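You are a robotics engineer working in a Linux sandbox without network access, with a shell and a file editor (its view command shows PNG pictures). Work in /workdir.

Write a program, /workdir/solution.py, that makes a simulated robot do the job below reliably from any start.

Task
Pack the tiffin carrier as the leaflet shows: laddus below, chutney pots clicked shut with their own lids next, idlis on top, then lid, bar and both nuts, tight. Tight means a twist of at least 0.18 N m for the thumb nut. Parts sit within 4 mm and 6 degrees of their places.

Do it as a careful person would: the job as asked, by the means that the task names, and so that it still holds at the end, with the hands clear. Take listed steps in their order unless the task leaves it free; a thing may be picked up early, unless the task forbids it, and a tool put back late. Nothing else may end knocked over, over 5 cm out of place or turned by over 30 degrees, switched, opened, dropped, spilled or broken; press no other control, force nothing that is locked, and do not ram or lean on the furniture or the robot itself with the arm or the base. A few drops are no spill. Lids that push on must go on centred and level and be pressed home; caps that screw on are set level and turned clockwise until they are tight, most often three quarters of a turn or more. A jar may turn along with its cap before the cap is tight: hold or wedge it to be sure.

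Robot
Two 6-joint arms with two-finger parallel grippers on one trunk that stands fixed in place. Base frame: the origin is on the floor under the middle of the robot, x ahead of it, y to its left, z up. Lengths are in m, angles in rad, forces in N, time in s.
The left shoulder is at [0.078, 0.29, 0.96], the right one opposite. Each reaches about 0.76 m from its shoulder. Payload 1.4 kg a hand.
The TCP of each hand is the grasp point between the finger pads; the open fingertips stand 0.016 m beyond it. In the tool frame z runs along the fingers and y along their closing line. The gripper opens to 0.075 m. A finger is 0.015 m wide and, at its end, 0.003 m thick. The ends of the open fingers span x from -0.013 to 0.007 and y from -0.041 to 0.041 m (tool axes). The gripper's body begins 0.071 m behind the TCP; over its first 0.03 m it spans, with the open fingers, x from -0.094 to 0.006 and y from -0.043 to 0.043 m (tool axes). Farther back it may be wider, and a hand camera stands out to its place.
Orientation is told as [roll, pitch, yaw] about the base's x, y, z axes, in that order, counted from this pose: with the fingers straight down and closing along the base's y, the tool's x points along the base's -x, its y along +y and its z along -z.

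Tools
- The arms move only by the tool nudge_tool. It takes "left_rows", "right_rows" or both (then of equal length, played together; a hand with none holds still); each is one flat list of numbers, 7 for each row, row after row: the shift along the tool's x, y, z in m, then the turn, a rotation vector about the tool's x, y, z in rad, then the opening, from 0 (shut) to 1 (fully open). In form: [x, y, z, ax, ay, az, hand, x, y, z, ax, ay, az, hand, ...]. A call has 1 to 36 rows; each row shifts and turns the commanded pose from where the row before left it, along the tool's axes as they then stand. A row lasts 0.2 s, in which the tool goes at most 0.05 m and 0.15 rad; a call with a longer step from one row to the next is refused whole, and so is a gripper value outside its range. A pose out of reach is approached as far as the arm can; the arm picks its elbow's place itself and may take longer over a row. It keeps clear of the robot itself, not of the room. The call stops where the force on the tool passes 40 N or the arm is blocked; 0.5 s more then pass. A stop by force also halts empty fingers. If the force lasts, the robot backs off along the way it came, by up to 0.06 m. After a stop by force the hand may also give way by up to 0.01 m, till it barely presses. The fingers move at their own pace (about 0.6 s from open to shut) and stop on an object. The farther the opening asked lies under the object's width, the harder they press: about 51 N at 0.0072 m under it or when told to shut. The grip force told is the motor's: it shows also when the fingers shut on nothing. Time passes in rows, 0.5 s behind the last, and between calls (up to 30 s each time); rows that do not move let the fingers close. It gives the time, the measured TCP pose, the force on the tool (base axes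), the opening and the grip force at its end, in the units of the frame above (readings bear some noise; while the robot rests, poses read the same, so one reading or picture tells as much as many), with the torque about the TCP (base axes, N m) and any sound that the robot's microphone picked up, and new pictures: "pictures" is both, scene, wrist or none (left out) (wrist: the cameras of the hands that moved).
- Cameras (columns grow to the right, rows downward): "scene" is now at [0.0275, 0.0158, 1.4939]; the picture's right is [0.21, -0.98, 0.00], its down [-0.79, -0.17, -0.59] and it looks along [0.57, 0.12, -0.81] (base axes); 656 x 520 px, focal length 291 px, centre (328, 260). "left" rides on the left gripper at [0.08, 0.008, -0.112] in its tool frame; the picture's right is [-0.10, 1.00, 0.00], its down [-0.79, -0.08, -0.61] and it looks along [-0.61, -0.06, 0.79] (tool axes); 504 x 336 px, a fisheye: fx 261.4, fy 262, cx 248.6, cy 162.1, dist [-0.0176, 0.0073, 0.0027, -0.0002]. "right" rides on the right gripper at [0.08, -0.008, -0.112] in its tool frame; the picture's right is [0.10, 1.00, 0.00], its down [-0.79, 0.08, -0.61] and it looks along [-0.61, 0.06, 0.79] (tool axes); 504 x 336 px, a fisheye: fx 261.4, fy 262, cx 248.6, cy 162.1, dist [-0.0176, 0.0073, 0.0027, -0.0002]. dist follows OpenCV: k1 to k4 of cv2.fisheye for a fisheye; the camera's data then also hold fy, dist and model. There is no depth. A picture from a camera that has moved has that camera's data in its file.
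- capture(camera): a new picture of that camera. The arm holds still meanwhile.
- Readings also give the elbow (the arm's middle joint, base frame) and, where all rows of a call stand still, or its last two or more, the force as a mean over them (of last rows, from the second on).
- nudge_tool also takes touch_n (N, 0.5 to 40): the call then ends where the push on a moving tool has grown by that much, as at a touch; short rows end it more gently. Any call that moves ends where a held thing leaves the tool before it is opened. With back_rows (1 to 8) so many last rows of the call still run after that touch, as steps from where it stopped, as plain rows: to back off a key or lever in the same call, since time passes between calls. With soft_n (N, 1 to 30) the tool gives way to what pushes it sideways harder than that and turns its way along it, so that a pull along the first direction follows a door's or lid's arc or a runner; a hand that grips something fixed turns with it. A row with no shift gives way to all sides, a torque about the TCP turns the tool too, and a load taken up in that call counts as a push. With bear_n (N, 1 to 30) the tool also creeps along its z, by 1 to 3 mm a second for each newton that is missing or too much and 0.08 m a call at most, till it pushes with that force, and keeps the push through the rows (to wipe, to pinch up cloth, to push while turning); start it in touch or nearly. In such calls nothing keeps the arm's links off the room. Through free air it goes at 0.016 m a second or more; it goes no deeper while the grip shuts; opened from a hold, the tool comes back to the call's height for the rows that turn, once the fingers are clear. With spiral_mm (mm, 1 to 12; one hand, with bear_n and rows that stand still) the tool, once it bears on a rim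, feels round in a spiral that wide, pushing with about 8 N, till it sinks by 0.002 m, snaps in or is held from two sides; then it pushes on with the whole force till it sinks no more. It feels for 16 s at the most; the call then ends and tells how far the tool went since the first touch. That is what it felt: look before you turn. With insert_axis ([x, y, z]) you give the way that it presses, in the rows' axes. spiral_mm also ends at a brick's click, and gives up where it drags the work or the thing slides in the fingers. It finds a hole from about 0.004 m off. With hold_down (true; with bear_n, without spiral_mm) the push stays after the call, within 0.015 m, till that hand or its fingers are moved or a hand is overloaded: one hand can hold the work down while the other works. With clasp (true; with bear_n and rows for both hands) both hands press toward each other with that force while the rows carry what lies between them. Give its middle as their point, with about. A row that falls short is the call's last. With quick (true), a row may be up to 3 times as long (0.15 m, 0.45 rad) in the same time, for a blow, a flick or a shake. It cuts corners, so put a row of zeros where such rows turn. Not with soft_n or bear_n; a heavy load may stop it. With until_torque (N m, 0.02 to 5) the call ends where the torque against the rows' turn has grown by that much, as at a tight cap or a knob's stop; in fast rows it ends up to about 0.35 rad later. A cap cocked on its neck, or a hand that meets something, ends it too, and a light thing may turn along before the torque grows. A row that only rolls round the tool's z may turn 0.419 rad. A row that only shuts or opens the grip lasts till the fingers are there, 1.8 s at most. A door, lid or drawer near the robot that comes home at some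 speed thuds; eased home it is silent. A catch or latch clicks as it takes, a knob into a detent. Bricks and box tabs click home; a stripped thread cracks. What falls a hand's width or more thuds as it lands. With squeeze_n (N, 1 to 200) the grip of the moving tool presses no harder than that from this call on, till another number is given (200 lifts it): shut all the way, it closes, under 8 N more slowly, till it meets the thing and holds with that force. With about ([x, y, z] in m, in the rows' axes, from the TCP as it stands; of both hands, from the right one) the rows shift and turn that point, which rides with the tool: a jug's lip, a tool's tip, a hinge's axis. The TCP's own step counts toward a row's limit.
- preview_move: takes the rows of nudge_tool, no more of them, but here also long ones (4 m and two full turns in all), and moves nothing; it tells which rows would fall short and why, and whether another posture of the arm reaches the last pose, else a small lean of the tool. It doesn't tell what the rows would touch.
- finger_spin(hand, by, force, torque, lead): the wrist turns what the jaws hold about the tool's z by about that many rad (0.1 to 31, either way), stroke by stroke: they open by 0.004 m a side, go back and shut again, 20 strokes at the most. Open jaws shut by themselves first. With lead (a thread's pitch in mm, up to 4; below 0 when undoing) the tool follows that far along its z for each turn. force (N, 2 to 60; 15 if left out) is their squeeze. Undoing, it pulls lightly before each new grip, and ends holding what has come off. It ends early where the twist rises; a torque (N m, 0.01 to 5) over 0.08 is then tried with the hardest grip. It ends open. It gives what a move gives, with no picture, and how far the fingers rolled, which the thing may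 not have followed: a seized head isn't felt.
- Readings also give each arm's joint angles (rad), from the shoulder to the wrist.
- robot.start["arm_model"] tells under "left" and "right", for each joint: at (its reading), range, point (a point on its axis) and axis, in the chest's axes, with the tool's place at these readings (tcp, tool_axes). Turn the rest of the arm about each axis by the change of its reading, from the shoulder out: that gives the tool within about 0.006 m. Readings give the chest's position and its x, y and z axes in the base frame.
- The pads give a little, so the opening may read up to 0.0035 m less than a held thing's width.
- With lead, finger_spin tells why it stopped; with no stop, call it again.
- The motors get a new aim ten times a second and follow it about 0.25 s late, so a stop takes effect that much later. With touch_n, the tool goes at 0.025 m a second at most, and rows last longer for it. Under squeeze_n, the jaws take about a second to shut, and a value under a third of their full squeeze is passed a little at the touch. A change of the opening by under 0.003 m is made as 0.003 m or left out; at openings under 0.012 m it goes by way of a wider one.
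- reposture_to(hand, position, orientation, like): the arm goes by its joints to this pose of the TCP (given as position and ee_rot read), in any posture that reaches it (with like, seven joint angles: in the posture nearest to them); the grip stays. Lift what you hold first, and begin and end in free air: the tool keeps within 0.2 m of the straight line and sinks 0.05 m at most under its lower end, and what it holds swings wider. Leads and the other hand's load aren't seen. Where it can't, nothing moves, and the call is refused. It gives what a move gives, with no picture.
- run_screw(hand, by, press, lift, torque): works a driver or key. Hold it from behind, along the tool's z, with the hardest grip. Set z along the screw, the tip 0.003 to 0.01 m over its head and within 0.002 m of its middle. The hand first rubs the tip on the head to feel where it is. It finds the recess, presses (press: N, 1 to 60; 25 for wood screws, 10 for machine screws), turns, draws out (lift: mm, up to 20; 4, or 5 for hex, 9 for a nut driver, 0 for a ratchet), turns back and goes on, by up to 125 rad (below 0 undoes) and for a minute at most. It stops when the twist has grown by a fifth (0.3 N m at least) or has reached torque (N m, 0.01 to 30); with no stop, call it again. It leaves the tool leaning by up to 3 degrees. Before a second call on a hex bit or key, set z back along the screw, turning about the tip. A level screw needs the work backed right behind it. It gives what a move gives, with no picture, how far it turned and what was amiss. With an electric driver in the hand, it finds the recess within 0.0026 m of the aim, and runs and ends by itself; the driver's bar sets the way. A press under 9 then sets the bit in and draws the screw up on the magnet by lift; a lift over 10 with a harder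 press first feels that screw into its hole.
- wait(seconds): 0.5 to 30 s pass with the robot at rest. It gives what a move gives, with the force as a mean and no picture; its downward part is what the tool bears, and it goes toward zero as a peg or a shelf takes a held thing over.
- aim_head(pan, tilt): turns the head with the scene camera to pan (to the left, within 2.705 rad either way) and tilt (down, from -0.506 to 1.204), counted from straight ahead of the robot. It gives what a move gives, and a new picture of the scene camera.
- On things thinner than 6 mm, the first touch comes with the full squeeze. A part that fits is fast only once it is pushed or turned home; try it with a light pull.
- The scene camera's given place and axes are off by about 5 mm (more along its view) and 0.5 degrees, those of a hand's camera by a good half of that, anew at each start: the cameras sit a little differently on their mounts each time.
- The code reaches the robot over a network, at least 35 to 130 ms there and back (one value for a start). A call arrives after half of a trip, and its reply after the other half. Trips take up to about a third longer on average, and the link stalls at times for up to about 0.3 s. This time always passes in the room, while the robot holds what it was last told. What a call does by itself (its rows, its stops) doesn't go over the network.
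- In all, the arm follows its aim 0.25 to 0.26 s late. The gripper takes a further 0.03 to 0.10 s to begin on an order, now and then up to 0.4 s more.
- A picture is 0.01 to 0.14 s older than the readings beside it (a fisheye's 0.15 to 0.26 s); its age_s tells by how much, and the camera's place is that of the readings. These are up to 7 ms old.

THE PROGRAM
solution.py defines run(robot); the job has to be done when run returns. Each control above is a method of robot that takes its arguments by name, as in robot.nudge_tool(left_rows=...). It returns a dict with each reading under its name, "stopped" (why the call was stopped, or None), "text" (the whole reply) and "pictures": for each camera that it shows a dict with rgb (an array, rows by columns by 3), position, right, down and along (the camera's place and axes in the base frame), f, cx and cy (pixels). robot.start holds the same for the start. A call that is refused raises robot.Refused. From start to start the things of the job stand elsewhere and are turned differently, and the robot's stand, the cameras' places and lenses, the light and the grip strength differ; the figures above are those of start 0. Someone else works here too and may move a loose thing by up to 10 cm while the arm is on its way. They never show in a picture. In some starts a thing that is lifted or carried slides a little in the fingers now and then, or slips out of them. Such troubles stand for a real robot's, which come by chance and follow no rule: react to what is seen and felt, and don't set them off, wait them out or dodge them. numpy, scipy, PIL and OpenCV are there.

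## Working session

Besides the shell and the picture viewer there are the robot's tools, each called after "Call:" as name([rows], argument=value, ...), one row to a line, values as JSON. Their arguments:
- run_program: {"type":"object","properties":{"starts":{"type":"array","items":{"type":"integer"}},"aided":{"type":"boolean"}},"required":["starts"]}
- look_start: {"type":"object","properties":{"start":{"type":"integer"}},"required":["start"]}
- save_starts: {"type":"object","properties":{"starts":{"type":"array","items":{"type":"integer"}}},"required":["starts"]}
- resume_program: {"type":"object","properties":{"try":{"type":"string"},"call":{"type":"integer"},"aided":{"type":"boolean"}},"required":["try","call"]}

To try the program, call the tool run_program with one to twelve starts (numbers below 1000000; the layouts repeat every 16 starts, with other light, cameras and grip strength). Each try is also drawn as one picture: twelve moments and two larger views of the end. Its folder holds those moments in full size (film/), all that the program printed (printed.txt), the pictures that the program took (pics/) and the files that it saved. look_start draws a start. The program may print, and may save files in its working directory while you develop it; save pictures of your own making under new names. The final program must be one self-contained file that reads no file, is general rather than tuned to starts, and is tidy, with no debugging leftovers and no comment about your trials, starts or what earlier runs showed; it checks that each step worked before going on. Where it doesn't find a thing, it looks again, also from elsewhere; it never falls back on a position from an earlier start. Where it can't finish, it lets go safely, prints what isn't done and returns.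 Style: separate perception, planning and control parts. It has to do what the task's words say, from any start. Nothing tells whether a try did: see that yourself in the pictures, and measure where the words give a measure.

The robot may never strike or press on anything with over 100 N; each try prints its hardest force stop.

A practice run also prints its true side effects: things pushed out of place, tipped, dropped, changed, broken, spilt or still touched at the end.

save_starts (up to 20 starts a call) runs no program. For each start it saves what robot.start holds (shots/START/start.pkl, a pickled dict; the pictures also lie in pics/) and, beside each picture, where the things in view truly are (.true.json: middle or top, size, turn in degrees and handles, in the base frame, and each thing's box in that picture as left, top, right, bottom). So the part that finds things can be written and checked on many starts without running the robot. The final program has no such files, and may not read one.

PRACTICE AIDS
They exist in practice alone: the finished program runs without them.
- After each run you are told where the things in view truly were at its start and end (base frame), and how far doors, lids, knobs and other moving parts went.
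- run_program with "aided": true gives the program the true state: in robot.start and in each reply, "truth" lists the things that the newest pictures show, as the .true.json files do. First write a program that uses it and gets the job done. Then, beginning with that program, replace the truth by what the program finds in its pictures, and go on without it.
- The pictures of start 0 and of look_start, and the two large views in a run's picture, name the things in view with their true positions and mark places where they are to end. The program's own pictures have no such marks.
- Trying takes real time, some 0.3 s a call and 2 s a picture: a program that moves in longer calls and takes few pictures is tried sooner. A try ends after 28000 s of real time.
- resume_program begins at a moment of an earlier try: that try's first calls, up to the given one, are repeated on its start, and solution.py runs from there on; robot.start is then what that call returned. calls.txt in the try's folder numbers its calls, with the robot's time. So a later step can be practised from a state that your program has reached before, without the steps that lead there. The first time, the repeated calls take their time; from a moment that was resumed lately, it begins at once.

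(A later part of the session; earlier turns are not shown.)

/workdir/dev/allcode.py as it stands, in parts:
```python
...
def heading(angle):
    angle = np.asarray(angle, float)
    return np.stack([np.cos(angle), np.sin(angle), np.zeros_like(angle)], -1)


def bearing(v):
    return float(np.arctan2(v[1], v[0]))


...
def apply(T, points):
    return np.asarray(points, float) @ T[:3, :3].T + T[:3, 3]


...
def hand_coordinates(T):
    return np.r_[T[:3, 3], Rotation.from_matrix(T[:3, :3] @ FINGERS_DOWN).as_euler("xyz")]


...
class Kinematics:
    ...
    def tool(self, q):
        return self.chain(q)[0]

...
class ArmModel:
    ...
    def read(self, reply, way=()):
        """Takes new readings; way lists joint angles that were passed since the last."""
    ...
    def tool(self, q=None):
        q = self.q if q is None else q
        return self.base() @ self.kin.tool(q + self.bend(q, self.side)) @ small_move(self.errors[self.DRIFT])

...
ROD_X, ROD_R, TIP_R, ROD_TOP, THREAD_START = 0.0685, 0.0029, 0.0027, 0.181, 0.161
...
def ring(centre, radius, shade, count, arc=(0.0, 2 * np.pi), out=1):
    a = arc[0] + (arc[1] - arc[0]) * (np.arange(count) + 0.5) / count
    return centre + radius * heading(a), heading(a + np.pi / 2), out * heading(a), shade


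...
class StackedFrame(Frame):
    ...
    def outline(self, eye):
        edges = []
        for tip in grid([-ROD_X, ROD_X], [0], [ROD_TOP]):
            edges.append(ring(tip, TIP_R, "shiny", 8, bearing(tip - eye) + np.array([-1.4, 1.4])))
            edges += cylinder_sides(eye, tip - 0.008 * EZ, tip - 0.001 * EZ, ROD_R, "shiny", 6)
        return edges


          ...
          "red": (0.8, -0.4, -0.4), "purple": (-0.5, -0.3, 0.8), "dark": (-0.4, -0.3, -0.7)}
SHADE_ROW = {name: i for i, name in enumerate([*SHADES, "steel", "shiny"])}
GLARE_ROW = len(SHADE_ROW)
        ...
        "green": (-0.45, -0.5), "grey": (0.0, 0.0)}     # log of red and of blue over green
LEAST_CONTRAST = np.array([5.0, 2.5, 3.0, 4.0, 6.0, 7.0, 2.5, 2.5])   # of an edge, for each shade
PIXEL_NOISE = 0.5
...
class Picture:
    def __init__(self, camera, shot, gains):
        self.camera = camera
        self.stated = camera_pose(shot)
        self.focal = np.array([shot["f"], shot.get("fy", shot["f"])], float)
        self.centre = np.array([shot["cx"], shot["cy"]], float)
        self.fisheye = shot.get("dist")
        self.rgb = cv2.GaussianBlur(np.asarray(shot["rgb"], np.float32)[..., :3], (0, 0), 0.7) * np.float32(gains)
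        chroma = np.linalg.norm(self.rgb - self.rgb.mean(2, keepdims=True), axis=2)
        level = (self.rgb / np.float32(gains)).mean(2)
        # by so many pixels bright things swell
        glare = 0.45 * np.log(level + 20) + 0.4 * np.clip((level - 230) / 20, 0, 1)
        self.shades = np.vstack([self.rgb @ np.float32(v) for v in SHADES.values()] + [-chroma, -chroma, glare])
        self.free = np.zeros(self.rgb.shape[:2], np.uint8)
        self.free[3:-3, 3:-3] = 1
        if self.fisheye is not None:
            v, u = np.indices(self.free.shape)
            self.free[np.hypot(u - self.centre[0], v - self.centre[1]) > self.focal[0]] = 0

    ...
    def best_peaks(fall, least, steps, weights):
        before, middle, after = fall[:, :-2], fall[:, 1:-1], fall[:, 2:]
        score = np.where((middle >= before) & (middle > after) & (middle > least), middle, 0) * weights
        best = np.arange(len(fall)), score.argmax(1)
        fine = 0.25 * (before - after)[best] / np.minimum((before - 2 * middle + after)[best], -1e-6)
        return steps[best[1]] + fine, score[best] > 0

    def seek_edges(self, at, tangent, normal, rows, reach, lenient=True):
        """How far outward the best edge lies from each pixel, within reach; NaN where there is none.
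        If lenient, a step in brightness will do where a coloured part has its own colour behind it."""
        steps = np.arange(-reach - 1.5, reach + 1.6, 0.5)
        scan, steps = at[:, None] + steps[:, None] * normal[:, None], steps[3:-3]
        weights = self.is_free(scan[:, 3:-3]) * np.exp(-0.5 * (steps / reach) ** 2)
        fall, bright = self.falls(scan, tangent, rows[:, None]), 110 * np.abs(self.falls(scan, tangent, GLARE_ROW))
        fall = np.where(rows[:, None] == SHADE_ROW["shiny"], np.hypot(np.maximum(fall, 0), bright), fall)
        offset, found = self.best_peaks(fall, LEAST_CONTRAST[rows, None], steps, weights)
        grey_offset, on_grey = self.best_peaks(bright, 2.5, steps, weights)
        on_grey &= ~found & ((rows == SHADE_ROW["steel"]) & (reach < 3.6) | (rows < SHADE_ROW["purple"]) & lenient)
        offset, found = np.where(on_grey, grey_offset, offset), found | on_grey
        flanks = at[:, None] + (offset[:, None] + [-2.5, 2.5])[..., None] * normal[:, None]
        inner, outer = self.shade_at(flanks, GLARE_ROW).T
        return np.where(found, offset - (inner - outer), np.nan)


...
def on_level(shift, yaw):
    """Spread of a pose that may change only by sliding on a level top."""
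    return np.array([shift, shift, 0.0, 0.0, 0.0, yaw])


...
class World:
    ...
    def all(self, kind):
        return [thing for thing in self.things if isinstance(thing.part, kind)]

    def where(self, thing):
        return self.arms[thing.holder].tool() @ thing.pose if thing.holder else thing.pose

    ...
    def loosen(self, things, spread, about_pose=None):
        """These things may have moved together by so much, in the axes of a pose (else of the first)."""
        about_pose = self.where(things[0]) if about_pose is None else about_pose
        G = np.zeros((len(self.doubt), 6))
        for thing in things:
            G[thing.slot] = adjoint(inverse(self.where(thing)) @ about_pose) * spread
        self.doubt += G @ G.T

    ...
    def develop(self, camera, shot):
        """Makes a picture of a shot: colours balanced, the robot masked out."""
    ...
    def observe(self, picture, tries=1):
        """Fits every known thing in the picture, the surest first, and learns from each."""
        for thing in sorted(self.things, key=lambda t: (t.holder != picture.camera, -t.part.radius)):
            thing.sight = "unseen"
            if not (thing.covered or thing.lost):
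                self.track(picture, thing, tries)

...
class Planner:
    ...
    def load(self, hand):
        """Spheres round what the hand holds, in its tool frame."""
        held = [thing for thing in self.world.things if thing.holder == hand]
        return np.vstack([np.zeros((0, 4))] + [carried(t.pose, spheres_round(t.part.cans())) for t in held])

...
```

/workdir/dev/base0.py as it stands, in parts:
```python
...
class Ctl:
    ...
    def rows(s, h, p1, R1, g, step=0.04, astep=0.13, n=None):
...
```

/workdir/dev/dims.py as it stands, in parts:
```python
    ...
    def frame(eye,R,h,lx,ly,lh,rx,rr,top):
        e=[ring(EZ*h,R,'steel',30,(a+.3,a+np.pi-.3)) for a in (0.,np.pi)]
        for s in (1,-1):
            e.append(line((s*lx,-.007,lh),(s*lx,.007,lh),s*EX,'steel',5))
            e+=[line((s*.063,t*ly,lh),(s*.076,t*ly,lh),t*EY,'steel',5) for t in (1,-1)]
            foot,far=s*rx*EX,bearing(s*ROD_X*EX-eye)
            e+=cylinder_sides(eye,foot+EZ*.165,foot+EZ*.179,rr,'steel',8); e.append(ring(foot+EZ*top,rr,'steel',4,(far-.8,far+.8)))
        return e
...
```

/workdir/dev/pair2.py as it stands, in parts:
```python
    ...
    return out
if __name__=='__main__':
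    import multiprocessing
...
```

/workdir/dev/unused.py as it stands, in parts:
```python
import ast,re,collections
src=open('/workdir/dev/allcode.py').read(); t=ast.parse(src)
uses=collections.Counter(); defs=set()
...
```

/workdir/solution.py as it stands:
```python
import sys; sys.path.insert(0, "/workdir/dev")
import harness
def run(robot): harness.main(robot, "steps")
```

```bash
cd /workdir; export OMP_NUM_THREADS=1 OPENBLAS_NUM_THREADS=1; cat > dev/nutvar.py <<'E'
import sys,types,glob,pickle,multiprocessing
src=open('/workdir/dev/allcode.py').read()
def variant(v):
    s=src
    if v=='A': return s
    s=s.replace('"steel", "shiny"]','"steel", "shiny", "bare"]').replace('[-chroma, -chroma, glare]','[-chroma, -chroma, -chroma, glare]').replace('7.0, 2.5, 2.5])','7.0, 2.5, 2.5, LC])').replace('LC]',{'B':'2.5','C':'2.5','D':'4.0','E':'2.5'}[v]+']')
    s=s.replace('ring(tip, TIP_R, "shiny"','ring(tip, TIP_R, "bare"')
    if v=='C': s=s.replace('''        offset, found = self.best_peaks(fall, LEAST''','''        fall = np.where((rows[:, None] == SHADE_ROW["bare"]) & (fall > 2.0), np.hypot(fall, bright), fall)
        offset, found = self.best_peaks(fall, LEAST''')
    if v=='E': s=s.replace('''            edges.append(ring(tip, TIP_R, "bare", 8, bearing(tip - eye) + np.array([-1.4, 1.4])))\n''','').replace('ROD_R, "shiny", 6','ROD_R, "shiny", 8')
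    return s
def play(a):
    f,v=a
    m=types.ModuleType('allcode'); sys.modules['allcode']=m; exec(variant(v),m.__dict__); g=m; np=g.np
    w,seq=pickle.load(open(f,'rb')); frame=w.all(g.Frame)[0]; nut=[t for t in w.things if t.holder][0]; out=[]; shares=[]
    def off():
        N=w.where(nut)[:3,3]; rod=min(g.apply(frame.pose,[[g.ROD_X,0,g.ROD_TOP],[-g.ROD_X,0,g.ROD_TOP]]),key=lambda p:np.linalg.norm((p-N)[:2])); c=g.hand_coordinates(w.arms['right'].tool()); d=(N-rod)*1e3
        return np.array([d@g.heading(c[5]),d@g.heading(c[5]+np.pi/2),d[2]])
    for i,(n,shot,arms,dip) in enumerate(seq):
        for h,x in w.arms.items(): x.q,x.side,x.opening=arms[h]
        if dip: out.append(off())
        if i==2 or seq[i-1][3]: w.loosen([frame],g.on_level(.0004,.004))
        p=w.develop('right',shot); w.observe(p,2); shares.append(frame.share if frame.sight!='unseen' else -1)
    return out[-1],len(out),np.median(shares)
if __name__=='__main__':
    import numpy as np
    fs=sorted(glob.glob('/tmp/ne/*.pkl')); V=sys.argv[1]
    with multiprocessing.Pool(2) as P: R=P.map(play,[(f,v) for f in fs for v in V])
    R=[R[i:i+len(V)] for i in range(0,len(R),len(V))]
    for f,r in zip(fs,R): print(f[8:-4],'n%2d'%r[0][1],' | '.join('%4.1f %4.1f %.2f'%(*x[0][:2],x[2]) for x in r))
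    E=np.array([[x[0][:2] for x in r] for r in R]); print('mean',E.mean(0).round(2).tolist()); print('rms',np.sqrt((E**2).mean(0)).round(2).tolist())
E
time python3 dev/nutvar.py ABCE
```

```text
027_18_22 n 1 -0.7 -0.6 0.95 | -0.1 -0.5 0.95 | -0.1 -0.4 0.95 |  0.4 -0.5 1.00
027_18_23 n 1  0.3  0.3 0.00 | -0.0  0.3 0.00 |  0.3  0.3 0.00 | -0.2  0.3 0.00
027_19_22 n 3  1.4  0.1 0.68 | -1.4  0.1 -0.25 | -2.5 -0.1 0.72 | -1.1 -0.0 0.81
027_19_23 n 1  0.4  0.4 0.85 |  0.4  0.4 0.85 |  0.4  0.4 0.85 | -1.7  0.3 0.75
027_20_22 n 1  1.4  0.3 0.70 |  0.6  0.2 0.53 |  1.0  0.3 0.65 | -0.7  0.2 0.85
027_20_23 n 1  0.2 -0.1 0.85 |  0.2 -0.1 0.85 |  0.2 -0.1 0.85 | -1.8 -0.2 0.75
027_21_22 n 1  0.3 -0.9 0.85 | -0.2 -0.9 1.00 |  0.1 -0.9 1.00 | -0.4 -0.9 1.00
027_21_23 n 1  0.6  0.2 0.90 |  0.9  0.2 0.93 |  0.7  0.2 0.90 |  0.1  0.2 0.88
027_23_22 n 1  0.5  0.4 0.95 | -0.0  0.5 0.95 |  0.1  0.4 1.00 | -0.1  0.5 1.00
027_23_23 n 1  0.3 -0.0 0.93 |  0.3 -0.0 0.93 |  0.3 -0.0 0.93 | -0.9 -0.1 0.81
027_24_22 n 1  1.0 -0.8 0.88 | -0.7 -1.0 0.57 | -0.6 -1.0 0.57 | -0.7 -0.9 0.91
027_24_23 n 1  0.4  1.2 0.85 |  0.4  1.2 0.90 |  0.4  1.2 0.85 | -1.3  1.1 0.81
027_32_22 n 1 -0.9  0.0 0.93 | -1.0  0.0 0.93 | -1.0  0.0 0.93 | -0.8  0.0 0.91
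027_32_23 n 2 -0.1  0.1 0.82 | -0.2  0.1 0.77 | -0.3  0.1 0.85 | -1.0  0.1 0.69
028_33_22 n 2  0.2 -0.2 0.75 | -0.5 -0.1 -1.00 | -0.5 -0.1 -1.00 | -0.3 -0.3 0.69
028_33_23 n 1  0.6  0.2 0.90 |  0.8  0.3 0.90 |  0.7  0.2 0.90 | -0.0  0.2 0.88
028_34_22 n 1 -0.2 -0.5 0.95 | -0.1 -0.5 0.95 | -0.2 -0.5 0.95 |  1.3 -0.5 0.94
028_34_23 n 1  1.2  0.2 0.65 |  0.9  0.4 -1.00 |  0.8  0.3 0.50 | -0.4  0.1 0.81
028_35_22 n 1  1.2  1.0 0.70 | -0.3  0.8 0.72 | -0.1  0.8 0.78 | -0.7  0.8 0.81
028_35_23 n 1  0.5 -0.9 0.95 |  0.6 -0.9 0.95 |  0.5 -0.9 0.95 | -1.2 -1.1 0.88
028_36_22 n 1 -0.2  0.1 0.90 | -0.1  0.1 0.90 | -0.2  0.1 0.90 | -0.5  0.0 0.88
028_36_23 n10  3.0 -0.3 0.68 |  2.2 -0.3 0.62 |  2.5 -0.2 0.58 | -0.3 -0.7 0.75
028_37_22 n 1  0.6 -0.6 0.82 | -1.3 -0.7 0.90 | -1.1 -0.8 0.85 | -1.2 -0.7 0.89
028_37_23 n 1  0.9  1.2 0.85 |  1.2  1.3 0.85 |  1.0  1.2 0.85 | -1.3  1.2 0.81
028_38_22 n 2 -0.7 -0.1 0.96 | -0.3 -0.0 0.95 | -0.6 -0.1 0.96 | -0.5 -0.1 0.97
028_38_23 n 1  0.3 -0.6 0.90 | -1.2 -0.7 0.95 | -0.7 -0.6 0.95 | -1.3 -0.7 1.00
028_39_22 n 1 -0.1  0.5 0.92 | -0.7  0.4 0.60 | -0.6  0.4 0.60 | -1.0  0.5 1.00
028_39_23 n 1 -0.8  0.5 -0.05 | -0.8  0.5 -0.05 | -0.8  0.5 -0.05 | -0.8  0.5 -0.06
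028_40_22 n 1  0.7 -0.3 0.78 | -1.4 -0.4 0.60 | -1.4 -0.4 0.60 | -0.9 -0.4 1.00
028_40_23 n 2  0.5  0.1 -0.21 |  0.5  0.1 -0.21 |  0.5  0.1 -0.21 | -2.6  0.1 -1.00
028_41_22 n 1  0.3 -0.4 0.94 |  0.4 -0.4 0.91 |  0.3 -0.4 0.93 | -0.2 -0.5 0.92
028_41_23 n 1 -0.1 -0.4 0.93 | -0.6 -0.4 0.55 | -0.4 -0.4 0.55 | -0.8 -0.3 0.88
028_43_22 n 1  0.3  0.0 0.88 |  0.9  0.1 0.75 |  0.7  0.1 0.90 | -0.3 -0.0 0.89
028_43_23 n 1 -0.3  0.3 0.72 | -0.6 -0.1 -1.00 | -0.3 -0.2 -1.00 | -0.8  0.3 0.66
030_45_22 n 1  0.0  0.2 0.89 |  0.1  0.1 0.85 |  0.0  0.1 0.89 |  0.4  0.1 0.84
030_45_23 n10  3.6 -0.4 0.75 | -0.8 -0.7 0.59 | -0.5 -0.6 0.72 |  3.2 -0.4 0.75
030_48_22 n 3 -0.8 -0.9 0.96 | -1.0 -0.7 0.96 | -0.8 -0.9 0.96 | -1.3 -0.8 0.92
030_48_23 n 2 -0.8  0.1 0.86 | -0.6  0.1 0.89 | -0.8  0.1 0.86 | -6.2 -0.1 0.56
030_56_22 n 1  3.0  1.5 0.65 | -0.9  0.6 0.68 | -0.8  0.6 0.80 | -1.0  0.6 0.91
030_56_23 n 1  0.2  0.2 0.90 |  0.3  0.2 0.90 |  0.2  0.2 0.90 |  0.2  0.2 0.81
030_61_22 n 1  0.1 -0.3 0.91 |  0.2 -0.2 0.91 |  0.1 -0.3 0.93 | -0.0 -0.3 0.90
030_61_23 n 6  2.4  0.4 0.65 | -0.8  0.1 0.80 | -0.2  0.2 0.78 |  2.2  0.6 0.81
mean [[0.49, 0.04], [-0.11, -0.01], [-0.1, -0.02], [-0.63, -0.04]]
rms [[1.12, 0.56], [0.78, 0.51], [0.8, 0.51], [1.45, 0.53]]
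real	2m1.807s
user	3m44.412s
sys	0m2.047s
```

```bash
cd /workdir; export OMP_NUM_THREADS=1 OPENBLAS_NUM_THREADS=1; cat > /tmp/t.py <<'E'
import pickle,sys,cv2,numpy as np
sys.path.insert(0,'/workdir/dev')
ims=[]
for e in ('028_36_23','027_19_22','028_33_22','028_34_23','028_43_23','028_40_22','028_40_23','028_41_23'):
    w,seq=pickle.load(open('/tmp/ne/%s.pkl'%e,'rb'))
    n,shot,_,_=seq[-2]; im=cv2.rotate(np.asarray(shot['rgb'])[...,2::-1].copy(),cv2.ROTATE_180)[165:285,195:315]
    im=cv2.resize(im,None,fx=3,fy=3,interpolation=cv2.INTER_CUBIC); cv2.putText(im,e,(4,16),0,.55,(0,255,255),2); ims.append(im)
cv2.imwrite('/workdir/dev/v.png',np.vstack([np.hstack(ims[:4]),np.hstack(ims[4:])]))
E
python3 /tmp/t.py
```

```text
(no output)
```

View /workdir/dev/v.png

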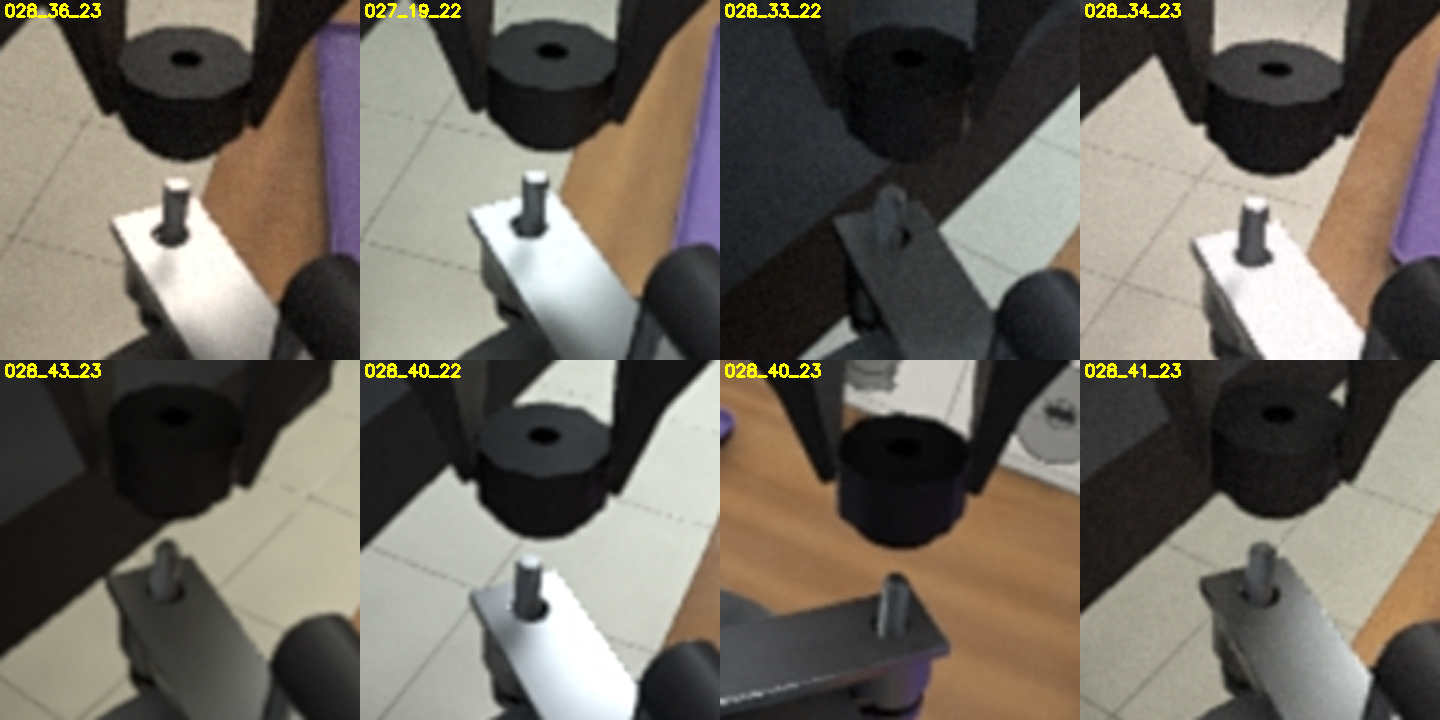

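```bash
cd /workdir && cp dev/sol_v1.py solution.py && wc -l solution.py src/*.py && cat build.sh && ls dev && ls
```

```text
  2787 solution.py
   170 src/a_geometry.py
   221 src/b_arm.py
   328 src/c_parts.py
   250 src/d_picture.py
   426 src/e_world.py
   349 src/f_plan.py
   364 src/g_control.py
   110 src/h_job.py
   287 src/i_steps.py
   282 src/j_pack.py
  5574 total
#!/bin/sh
# dev build: ./build.sh dev NAME  (NAME = function in dev/trial.py) ; final: ./build.sh
cd /workdir
cat src/[a-z]_*.py > dev/allcode.py
if [ "$1" = dev ]; then
printf 'import sys; sys.path.insert(0, "/workdir/dev")\nimport harness\ndef run(robot): harness.main(robot, "%s")\n' "$2" > solution.py
else cp dev/allcode.py solution.py; fi
python3 -m pyflakes dev/allcode.py 2>/dev/null || python3 -m py_compile dev/allcode.py
__pycache__
a.png
allcode.py
base0.py
base1.py
base2.py
c2.pkl
cal1.py
cal2.py
cal3.py
cam0.py
col.py
coll.py
coll2.py
coll3.py
coll4.py
dims.py
dips.py
ears.py
ears2.py
edge0.py
entry.py
ev.py
ex1.py
ex2.py
ex3.py
fake.py
feas.py
fhold.py
fing.py
food.py
food2.py
food3.py
food4.py
frames.py
handview.py
harness.py
idli.py
jolt.py
jolts.py
kin0.py
lay.py
layers.py
lib.py
mont.py
moved.py
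nutep.py
nutoff.py
nutplay.py
nutplay2.py
nutvar.py
nutview.py
nz.py
old_allcode.py
opengap.py
ov.py
oz.py
pair0.py
pair1.py
pair2.py
pnp1.py
potrel.py
push0.py
q.py
q2.py
rect.py
replay.py
rings.py
rz.py
seq.py
sheet.py
short.py
slides.py
sol_v1.py
stiff.py
strokes.py
sub.py
synth.py
t1.py
t2.py
t3.py
t4.py
trial.py
tz.py
unused.py
v.png
v1.png
zoom.py
build.sh
dev
pics
runs
shots
solution.py
src
start0
```

```bash
cd /workdir && cat src/d_picture.py
```

```text
# =====================================================================================
# Perception 1: single pictures. Finds the edges of a part and fits its pose to them.
# =====================================================================================

SHADES = {"orange": (0.7, 0.0, -0.7), "pale": (0.0, 0.7, -0.7), "green": (-0.5, 0.8, -0.3),
          "red": (0.8, -0.4, -0.4), "purple": (-0.5, -0.3, 0.8), "dark": (-0.4, -0.3, -0.7)}
SHADE_ROW = {name: i for i, name in enumerate([*SHADES, "steel", "shiny"])}
GLARE_ROW = len(SHADE_ROW)
TRAY_RGB = np.array([105.0, 92.0, 141.0])
HUES = {"purple": (0.13, 0.40), "wood": (0.33, -0.25), "orange": (0.56, -0.85), "red": (0.95, 0.0),
        "green": (-0.45, -0.5), "grey": (0.0, 0.0)}     # log of red and of blue over green
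LEAST_CONTRAST = np.array([5.0, 2.5, 3.0, 4.0, 6.0, 7.0, 2.5, 2.5])   # of an edge, for each shade
PIXEL_NOISE = 0.5
FEWEST_POINTS = 12      # of an outline, from which anything can be told


def joined(edges):
    points, along, out = (np.vstack([edge[i] for edge in edges]) for i in range(3))
    return points, along, out, np.concatenate([np.full(len(edge[0]), SHADE_ROW[edge[3]]) for edge in edges])


def hidden(points, eye, cans, margin):
    """Which points cannot be seen from the eye because a can, grown by the margin, is in the way."""
    if len(cans) == 0:
        return np.zeros(len(points), bool)
    d = (eye - points)[:, None]
    o = points[:, None, :2] - cans[:, :2]
    a, b, c = (d[..., :2] ** 2).sum(-1) + 1e-12, (o * d[..., :2]).sum(-1), (o ** 2).sum(-1)

    def crossing(radius):
        root = np.sqrt(np.maximum(b * b - a * (c - np.maximum(radius, 0) ** 2), 0))
        return (-b - root) / a, (-b + root) / a

    rise = np.maximum(d[..., 2], 1e-6)
    first, last = crossing(cans[:, 3] + margin)
    first = np.maximum(np.maximum(first, (cans[:, 4] - margin - points[:, 2:]) / rise), 0)
    last = np.minimum(np.minimum(last, (cans[:, 5] + margin - points[:, 2:]) / rise), 1)
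    bore_first, bore_last = crossing(np.where(cans[:, 2] > 0, cans[:, 2] - margin, 0))
    return ((first < last) & ~((first >= bore_first) & (last <= bore_last))).any(1)


def colour_gains(shot):
    """Gains that give the trays their usual colour, and the number of pixels they rest on."""
    rgb = cv2.GaussianBlur(np.asarray(shot["rgb"], np.float32)[..., :3], (0, 0), 1.5)
    r, g, b = np.moveaxis(np.log(rgb + 6), 2, 0)
    purple = (r + b - 2 * g > 0.3) & (b > r) & (g > 3.5)
    if purple.sum() < 500:
        return np.ones(3), 0
    return TRAY_RGB / np.median(rgb[purple], 0), int(purple.sum())


class Picture:
    def __init__(self, camera, shot, gains):
        self.camera = camera
        self.stated = camera_pose(shot)
        self.focal = np.array([shot["f"], shot.get("fy", shot["f"])], float)
        self.centre = np.array([shot["cx"], shot["cy"]], float)
        self.fisheye = shot.get("dist")
        self.rgb = cv2.GaussianBlur(np.asarray(shot["rgb"], np.float32)[..., :3], (0, 0), 0.7) * np.float32(gains)
        chroma = np.linalg.norm(self.rgb - self.rgb.mean(2, keepdims=True), axis=2)
        level = (self.rgb / np.float32(gains)).mean(2)
        # by so many pixels bright things swell
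        glare = 0.45 * np.log(level + 20) + 0.4 * np.clip((level - 230) / 20, 0, 1)
        self.shades = np.vstack([self.rgb @ np.float32(v) for v in SHADES.values()] + [-chroma, -chroma, glare])
        self.free = np.zeros(self.rgb.shape[:2], np.uint8)
        self.free[3:-3, 3:-3] = 1
        if self.fisheye is not None:
            v, u = np.indices(self.free.shape)
            self.free[np.hypot(u - self.centre[0], v - self.centre[1]) > self.focal[0]] = 0

    def lens(self, angle):
        square, k = np.minimum(angle ** 2, 2.5), self.fisheye
        return 1 + square * (k[0] + square * (k[1] + square * (k[2] + square * k[3])))

    def pixel(self, points):
        """Pixels of points that are given in the camera's frame."""
        if self.fisheye is None:
            return points[..., :2] / np.maximum(points[..., 2:], 1e-3) * self.focal + self.centre
        r = np.hypot(points[..., 0], points[..., 1]) + 1e-12
        angle = np.arctan2(r, points[..., 2])
        return points[..., :2] * (angle * self.lens(angle) / r)[..., None] * self.focal + self.centre

    def ray(self, pixels):
        m = (np.asarray(pixels, float) - self.centre) / self.focal
        if self.fisheye is None:
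            return unit(np.concatenate([m, np.ones_like(m[..., :1])], -1))
        angle = r = np.linalg.norm(m, axis=-1) + 1e-12
        for _ in range(4):
            angle = r / self.lens(angle)
        return np.concatenate([m * (np.sin(angle) / r)[..., None], np.cos(angle)[..., None]], -1)

    def cover(self, spheres, margin):
        """Marks what lies behind these spheres (camera's frame) as out of sight."""
        distance = np.linalg.norm(spheres[:, :3], axis=1)
        near = (spheres[:, 2] > 0.25 * distance) & (distance > 1.3 * spheres[:, 3])
        sizes = self.focal[0] * spheres[:, 3] / (distance if self.fisheye is not None else np.abs(spheres[:, 2]) + 1e-6)
        for at, size in zip(self.pixel(spheres[near, :3]), sizes[near]):
            cv2.circle(self.free, (int(round(at[0])), int(round(at[1]))), int(1.05 * size + margin), 0, -1)

    def index(self, pixels):
        return tuple(np.clip(np.round(pixels[..., i]), 0, self.free.shape[1 - i] - 1).astype(int) for i in (1, 0))

    def is_free(self, pixels):
        return self.free[self.index(pixels)] > 0

    def has_colour(self, pixels, colour):
        rgb = self.rgb[self.index(pixels)]
        level, logs = rgb.mean(-1), np.log(rgb + 6)
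        hue = logs[..., [0, 2]] - logs[..., 1:2]
        nearest = np.array(list(HUES))[np.linalg.norm(hue[..., None, :] - list(HUES.values()), axis=-1).argmin(-1)]
        if colour == "white":
            return (nearest == "grey") & (level > 115)
        if colour == "black":
            return ((nearest == "grey") | (nearest == "purple")) & (level < 60)
        return nearest == colour

    def line_strength(self, points, across):
        """How clearly a thin line runs through these points (camera's frame)."""
        at = [self.pixel(points + k * across) for k in (-0.003, -0.0007, 0.0007, 0.003)]
        levels = np.log(np.array([self.rgb[self.index(a)].mean(-1) + 10 for a in at]))
        return np.abs(np.diff(levels, axis=0)).sum(0) - np.abs(levels[0] - levels[3]), self.is_free(at[1])

    def shade_at(self, pixels, rows):
        rows_each = self.free.shape[0]
        v = np.clip(pixels[..., 1], 0, rows_each - 1) + rows * rows_each
        return cv2.remap(self.shades, np.float32(pixels[..., 0]), np.float32(v), cv2.INTER_LINEAR,
                         borderMode=cv2.BORDER_REPLICATE)

    def project_edges(self, points, along, out):
        """Pixels, tangents and outward normals of edge points given in the camera's frame."""
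        at = self.pixel(points)
        tangent = unit(self.pixel(points + 1e-4 * along) - at)
        normal = tangent[..., ::-1] * [1, -1]
        normal *= np.sign((normal * (self.pixel(points + 1e-4 * out) - at)).sum(-1, keepdims=True) + 1e-15)
        return at, tangent, normal

    def falls(self, scan, tangent, rows):
        """How fast a shade falls outward along each scan line."""
        profile = sum(self.shade_at(scan + k * tangent[:, None], rows) for k in (-1.2, 0.0, 1.2)) / 3
        return (profile[:, :-4] - profile[:, 4:]) / 2

    @staticmethod
    def best_peaks(fall, least, steps, weights):
        before, middle, after = fall[:, :-2], fall[:, 1:-1], fall[:, 2:]
        score = np.where((middle >= before) & (middle > after) & (middle > least), middle, 0) * weights
        best = np.arange(len(fall)), score.argmax(1)
        fine = 0.25 * (before - after)[best] / np.minimum((before - 2 * middle + after)[best], -1e-6)
        return steps[best[1]] + fine, score[best] > 0

    def seek_edges(self, at, tangent, normal, rows, reach, lenient=True):
        """How far outward the best edge lies from each pixel, within reach; NaN where there is none.
        If lenient, a step in brightness will do where a coloured part has its own colour behind it."""
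        steps = np.arange(-reach - 1.5, reach + 1.6, 0.5)
        scan, steps = at[:, None] + steps[:, None] * normal[:, None], steps[3:-3]
        weights = self.is_free(scan[:, 3:-3]) * np.exp(-0.5 * (steps / reach) ** 2)
        fall, bright = self.falls(scan, tangent, rows[:, None]), 110 * np.abs(self.falls(scan, tangent, GLARE_ROW))
        fall = np.where(rows[:, None] == SHADE_ROW["shiny"], np.hypot(np.maximum(fall, 0), bright), fall)
        offset, found = self.best_peaks(fall, LEAST_CONTRAST[rows, None], steps, weights)
        grey_offset, on_grey = self.best_peaks(bright, 2.5, steps, weights)
        on_grey &= ~found & ((rows == SHADE_ROW["steel"]) & (reach < 3.6) | (rows < SHADE_ROW["purple"]) & lenient)
        offset, found = np.where(on_grey, grey_offset, offset), found | on_grey
        flanks = at[:, None] + (offset[:, None] + [-2.5, 2.5])[..., None] * normal[:, None]
        inner, outer = self.shade_at(flanks, GLARE_ROW).T
        return np.where(found, offset - (inner - outer), np.nan)


def rough_tray_pose(picture, guess, doubt):
    """The pose near a poor guess that has purple inside the tray's rim and wood round it, and its doubt."""
    points, _, out, _ = joined(Tray().outline(None))
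    pixels = np.moveaxis(np.indices(picture.free.shape)[::-1], 0, -1)
    signs = (np.float32(picture.has_colour(pixels, "purple")) - picture.has_colour(pixels, "wood")) * picture.free
    dice, best, spread = np.random.default_rng(0), np.zeros(6), 1.5 * doubt
    for margin in (0.024, 0.016, 0.010, 0.007, 0.005, 0.004):
        offs = dice.multivariate_normal(best, spread, 700, check_valid="ignore")
        R = Rotation.from_rotvec(offs[:, 3:]).as_matrix().transpose(0, 2, 1)
        scores = -0.002 * (offs @ np.linalg.pinv(doubt) * offs).sum(1)
        for k in (-1.0, -0.4, 0.4, 1.0):
            seen = apply(guess, (points + k * margin * out) @ R + offs[:, None, :3])
            scores -= np.sign(k) * signs[picture.index(picture.pixel(seen))].mean(1) / 4
        elite = offs[np.argsort(-scores)[:35]]
        best, spread = elite.mean(0), 1.5 * np.cov(elite.T) + 0.002 * doubt
    return guess @ small_move(best), spread + 0.01 * doubt


class Sighting:
    """The pose of a part in the camera's frame, fitted to its edges in one picture."""

    def __init__(self, picture, part, guess, doubt, shown, lenient=True):
        self.pose, self.support, self.share = guess, 0, 0.0
        self.expected = self.marks = 0      # points in view, and those of them that tell how it is turned
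        reach = None
        while reach != 2.0:
            R = self.pose[:3, :3]
            points, along, out, rows = (a[shown] for a in joined(part.outline(inverse(self.pose)[:3, 3])))
            seen = apply(self.pose, points)
            at, tangent, normal = picture.project_edges(seen, along @ R.T, out @ R.T)
            scale = picture.focal[0] / np.linalg.norm(seen, axis=1)
            if reach is None:
                reach = self.first_reach(points, scale, doubt)
            else:
                reach = max(0.6 * reach, 2.0)
            free = picture.is_free(at)
            offset = picture.seek_edges(at, tangent, normal, rows, reach, lenient)
            found = free & ~np.isnan(offset)
            self.expected = int(free.sum())
            if found.sum() < 6:
                return
            edge = at[found] + offset[found, None] * normal[found]
            planes = unit(np.cross(picture.ray(edge), along[found] @ R.T))
            planes *= (np.sign((planes * (out[found] @ R.T)).sum(1)) * scale[found])[:, None]
            spacing = np.median(np.linalg.norm(np.diff(at, axis=0), axis=1))
            for width in (reach / 2, reach / 3, max(reach / 5, 0.6)):
                miss = (planes * apply(self.pose, points[found])).sum(1)
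                local = planes @ self.pose[:3, :3]
                J = np.c_[local, np.cross(points[found], local)]
                noise = max(width * 0.8, PIXEL_NOISE)
                weight = min(spacing / 3, 1.0) / (1 + (miss / (2 * width)) ** 2) ** 2 / noise ** 2
                H, slope = self.information(J, miss, weight, normal[found])
                moved = move_of(inverse(guess) @ self.pose)
                step = doubt @ np.linalg.solve(np.eye(6) + H @ doubt, H @ moved - slope) - moved
                self.pose = guess @ small_move(moved + step)
        values, axes = np.linalg.eigh(H)
        sure = values > 1e-9 * values[-1]
        self.rows = (axes[:, sure] * np.sqrt(values[sure])).T
        self.rest = -(axes[:, sure] / np.sqrt(values[sure])).T @ (slope + H @ step)
        miss = miss + J @ step
        agreeing = np.abs(miss - np.clip(np.median(miss), -0.6, 0.6)) < 0.8
        self.support = int(agreeing.sum())
        self.share = self.support / self.expected
        telling = np.flatnonzero(shown) >= part.plain
        self.marks, matched = int((telling & free).sum()), int(agreeing[telling[found]].sum())
        if self.marks >= FEWEST_POINTS and matched < 0.28 * self.marks:
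            self.share = matched / self.marks

    @staticmethod
    def first_reach(points, scale, doubt):
        spread = [np.trace(G @ doubt @ G.T) for G in (np.c_[np.eye(3), -skew(p)] for p in points[::7])]
        return float(np.clip(2.0 * np.sqrt(max(spread)) * np.median(scale), 3.5, 40.0))

    @staticmethod
    def information(J, miss, weight, normals):
        """Normal equations, less what a common bias of the edges or of the shape could explain."""
        bias = np.c_[0.25 * np.ones(len(J)), 0.12 * normals, J * np.r_[[0.00012] * 3, [0.002] * 3]]
        A = np.c_[J, miss]
        weighted = bias * weight[:, None]
        cross = A.T @ weighted
        M = A.T @ (A * weight[:, None]) - cross @ np.linalg.solve(np.eye(9) + bias.T @ weighted, cross.T)
        return M[:6, :6], M[:6, 6]
```

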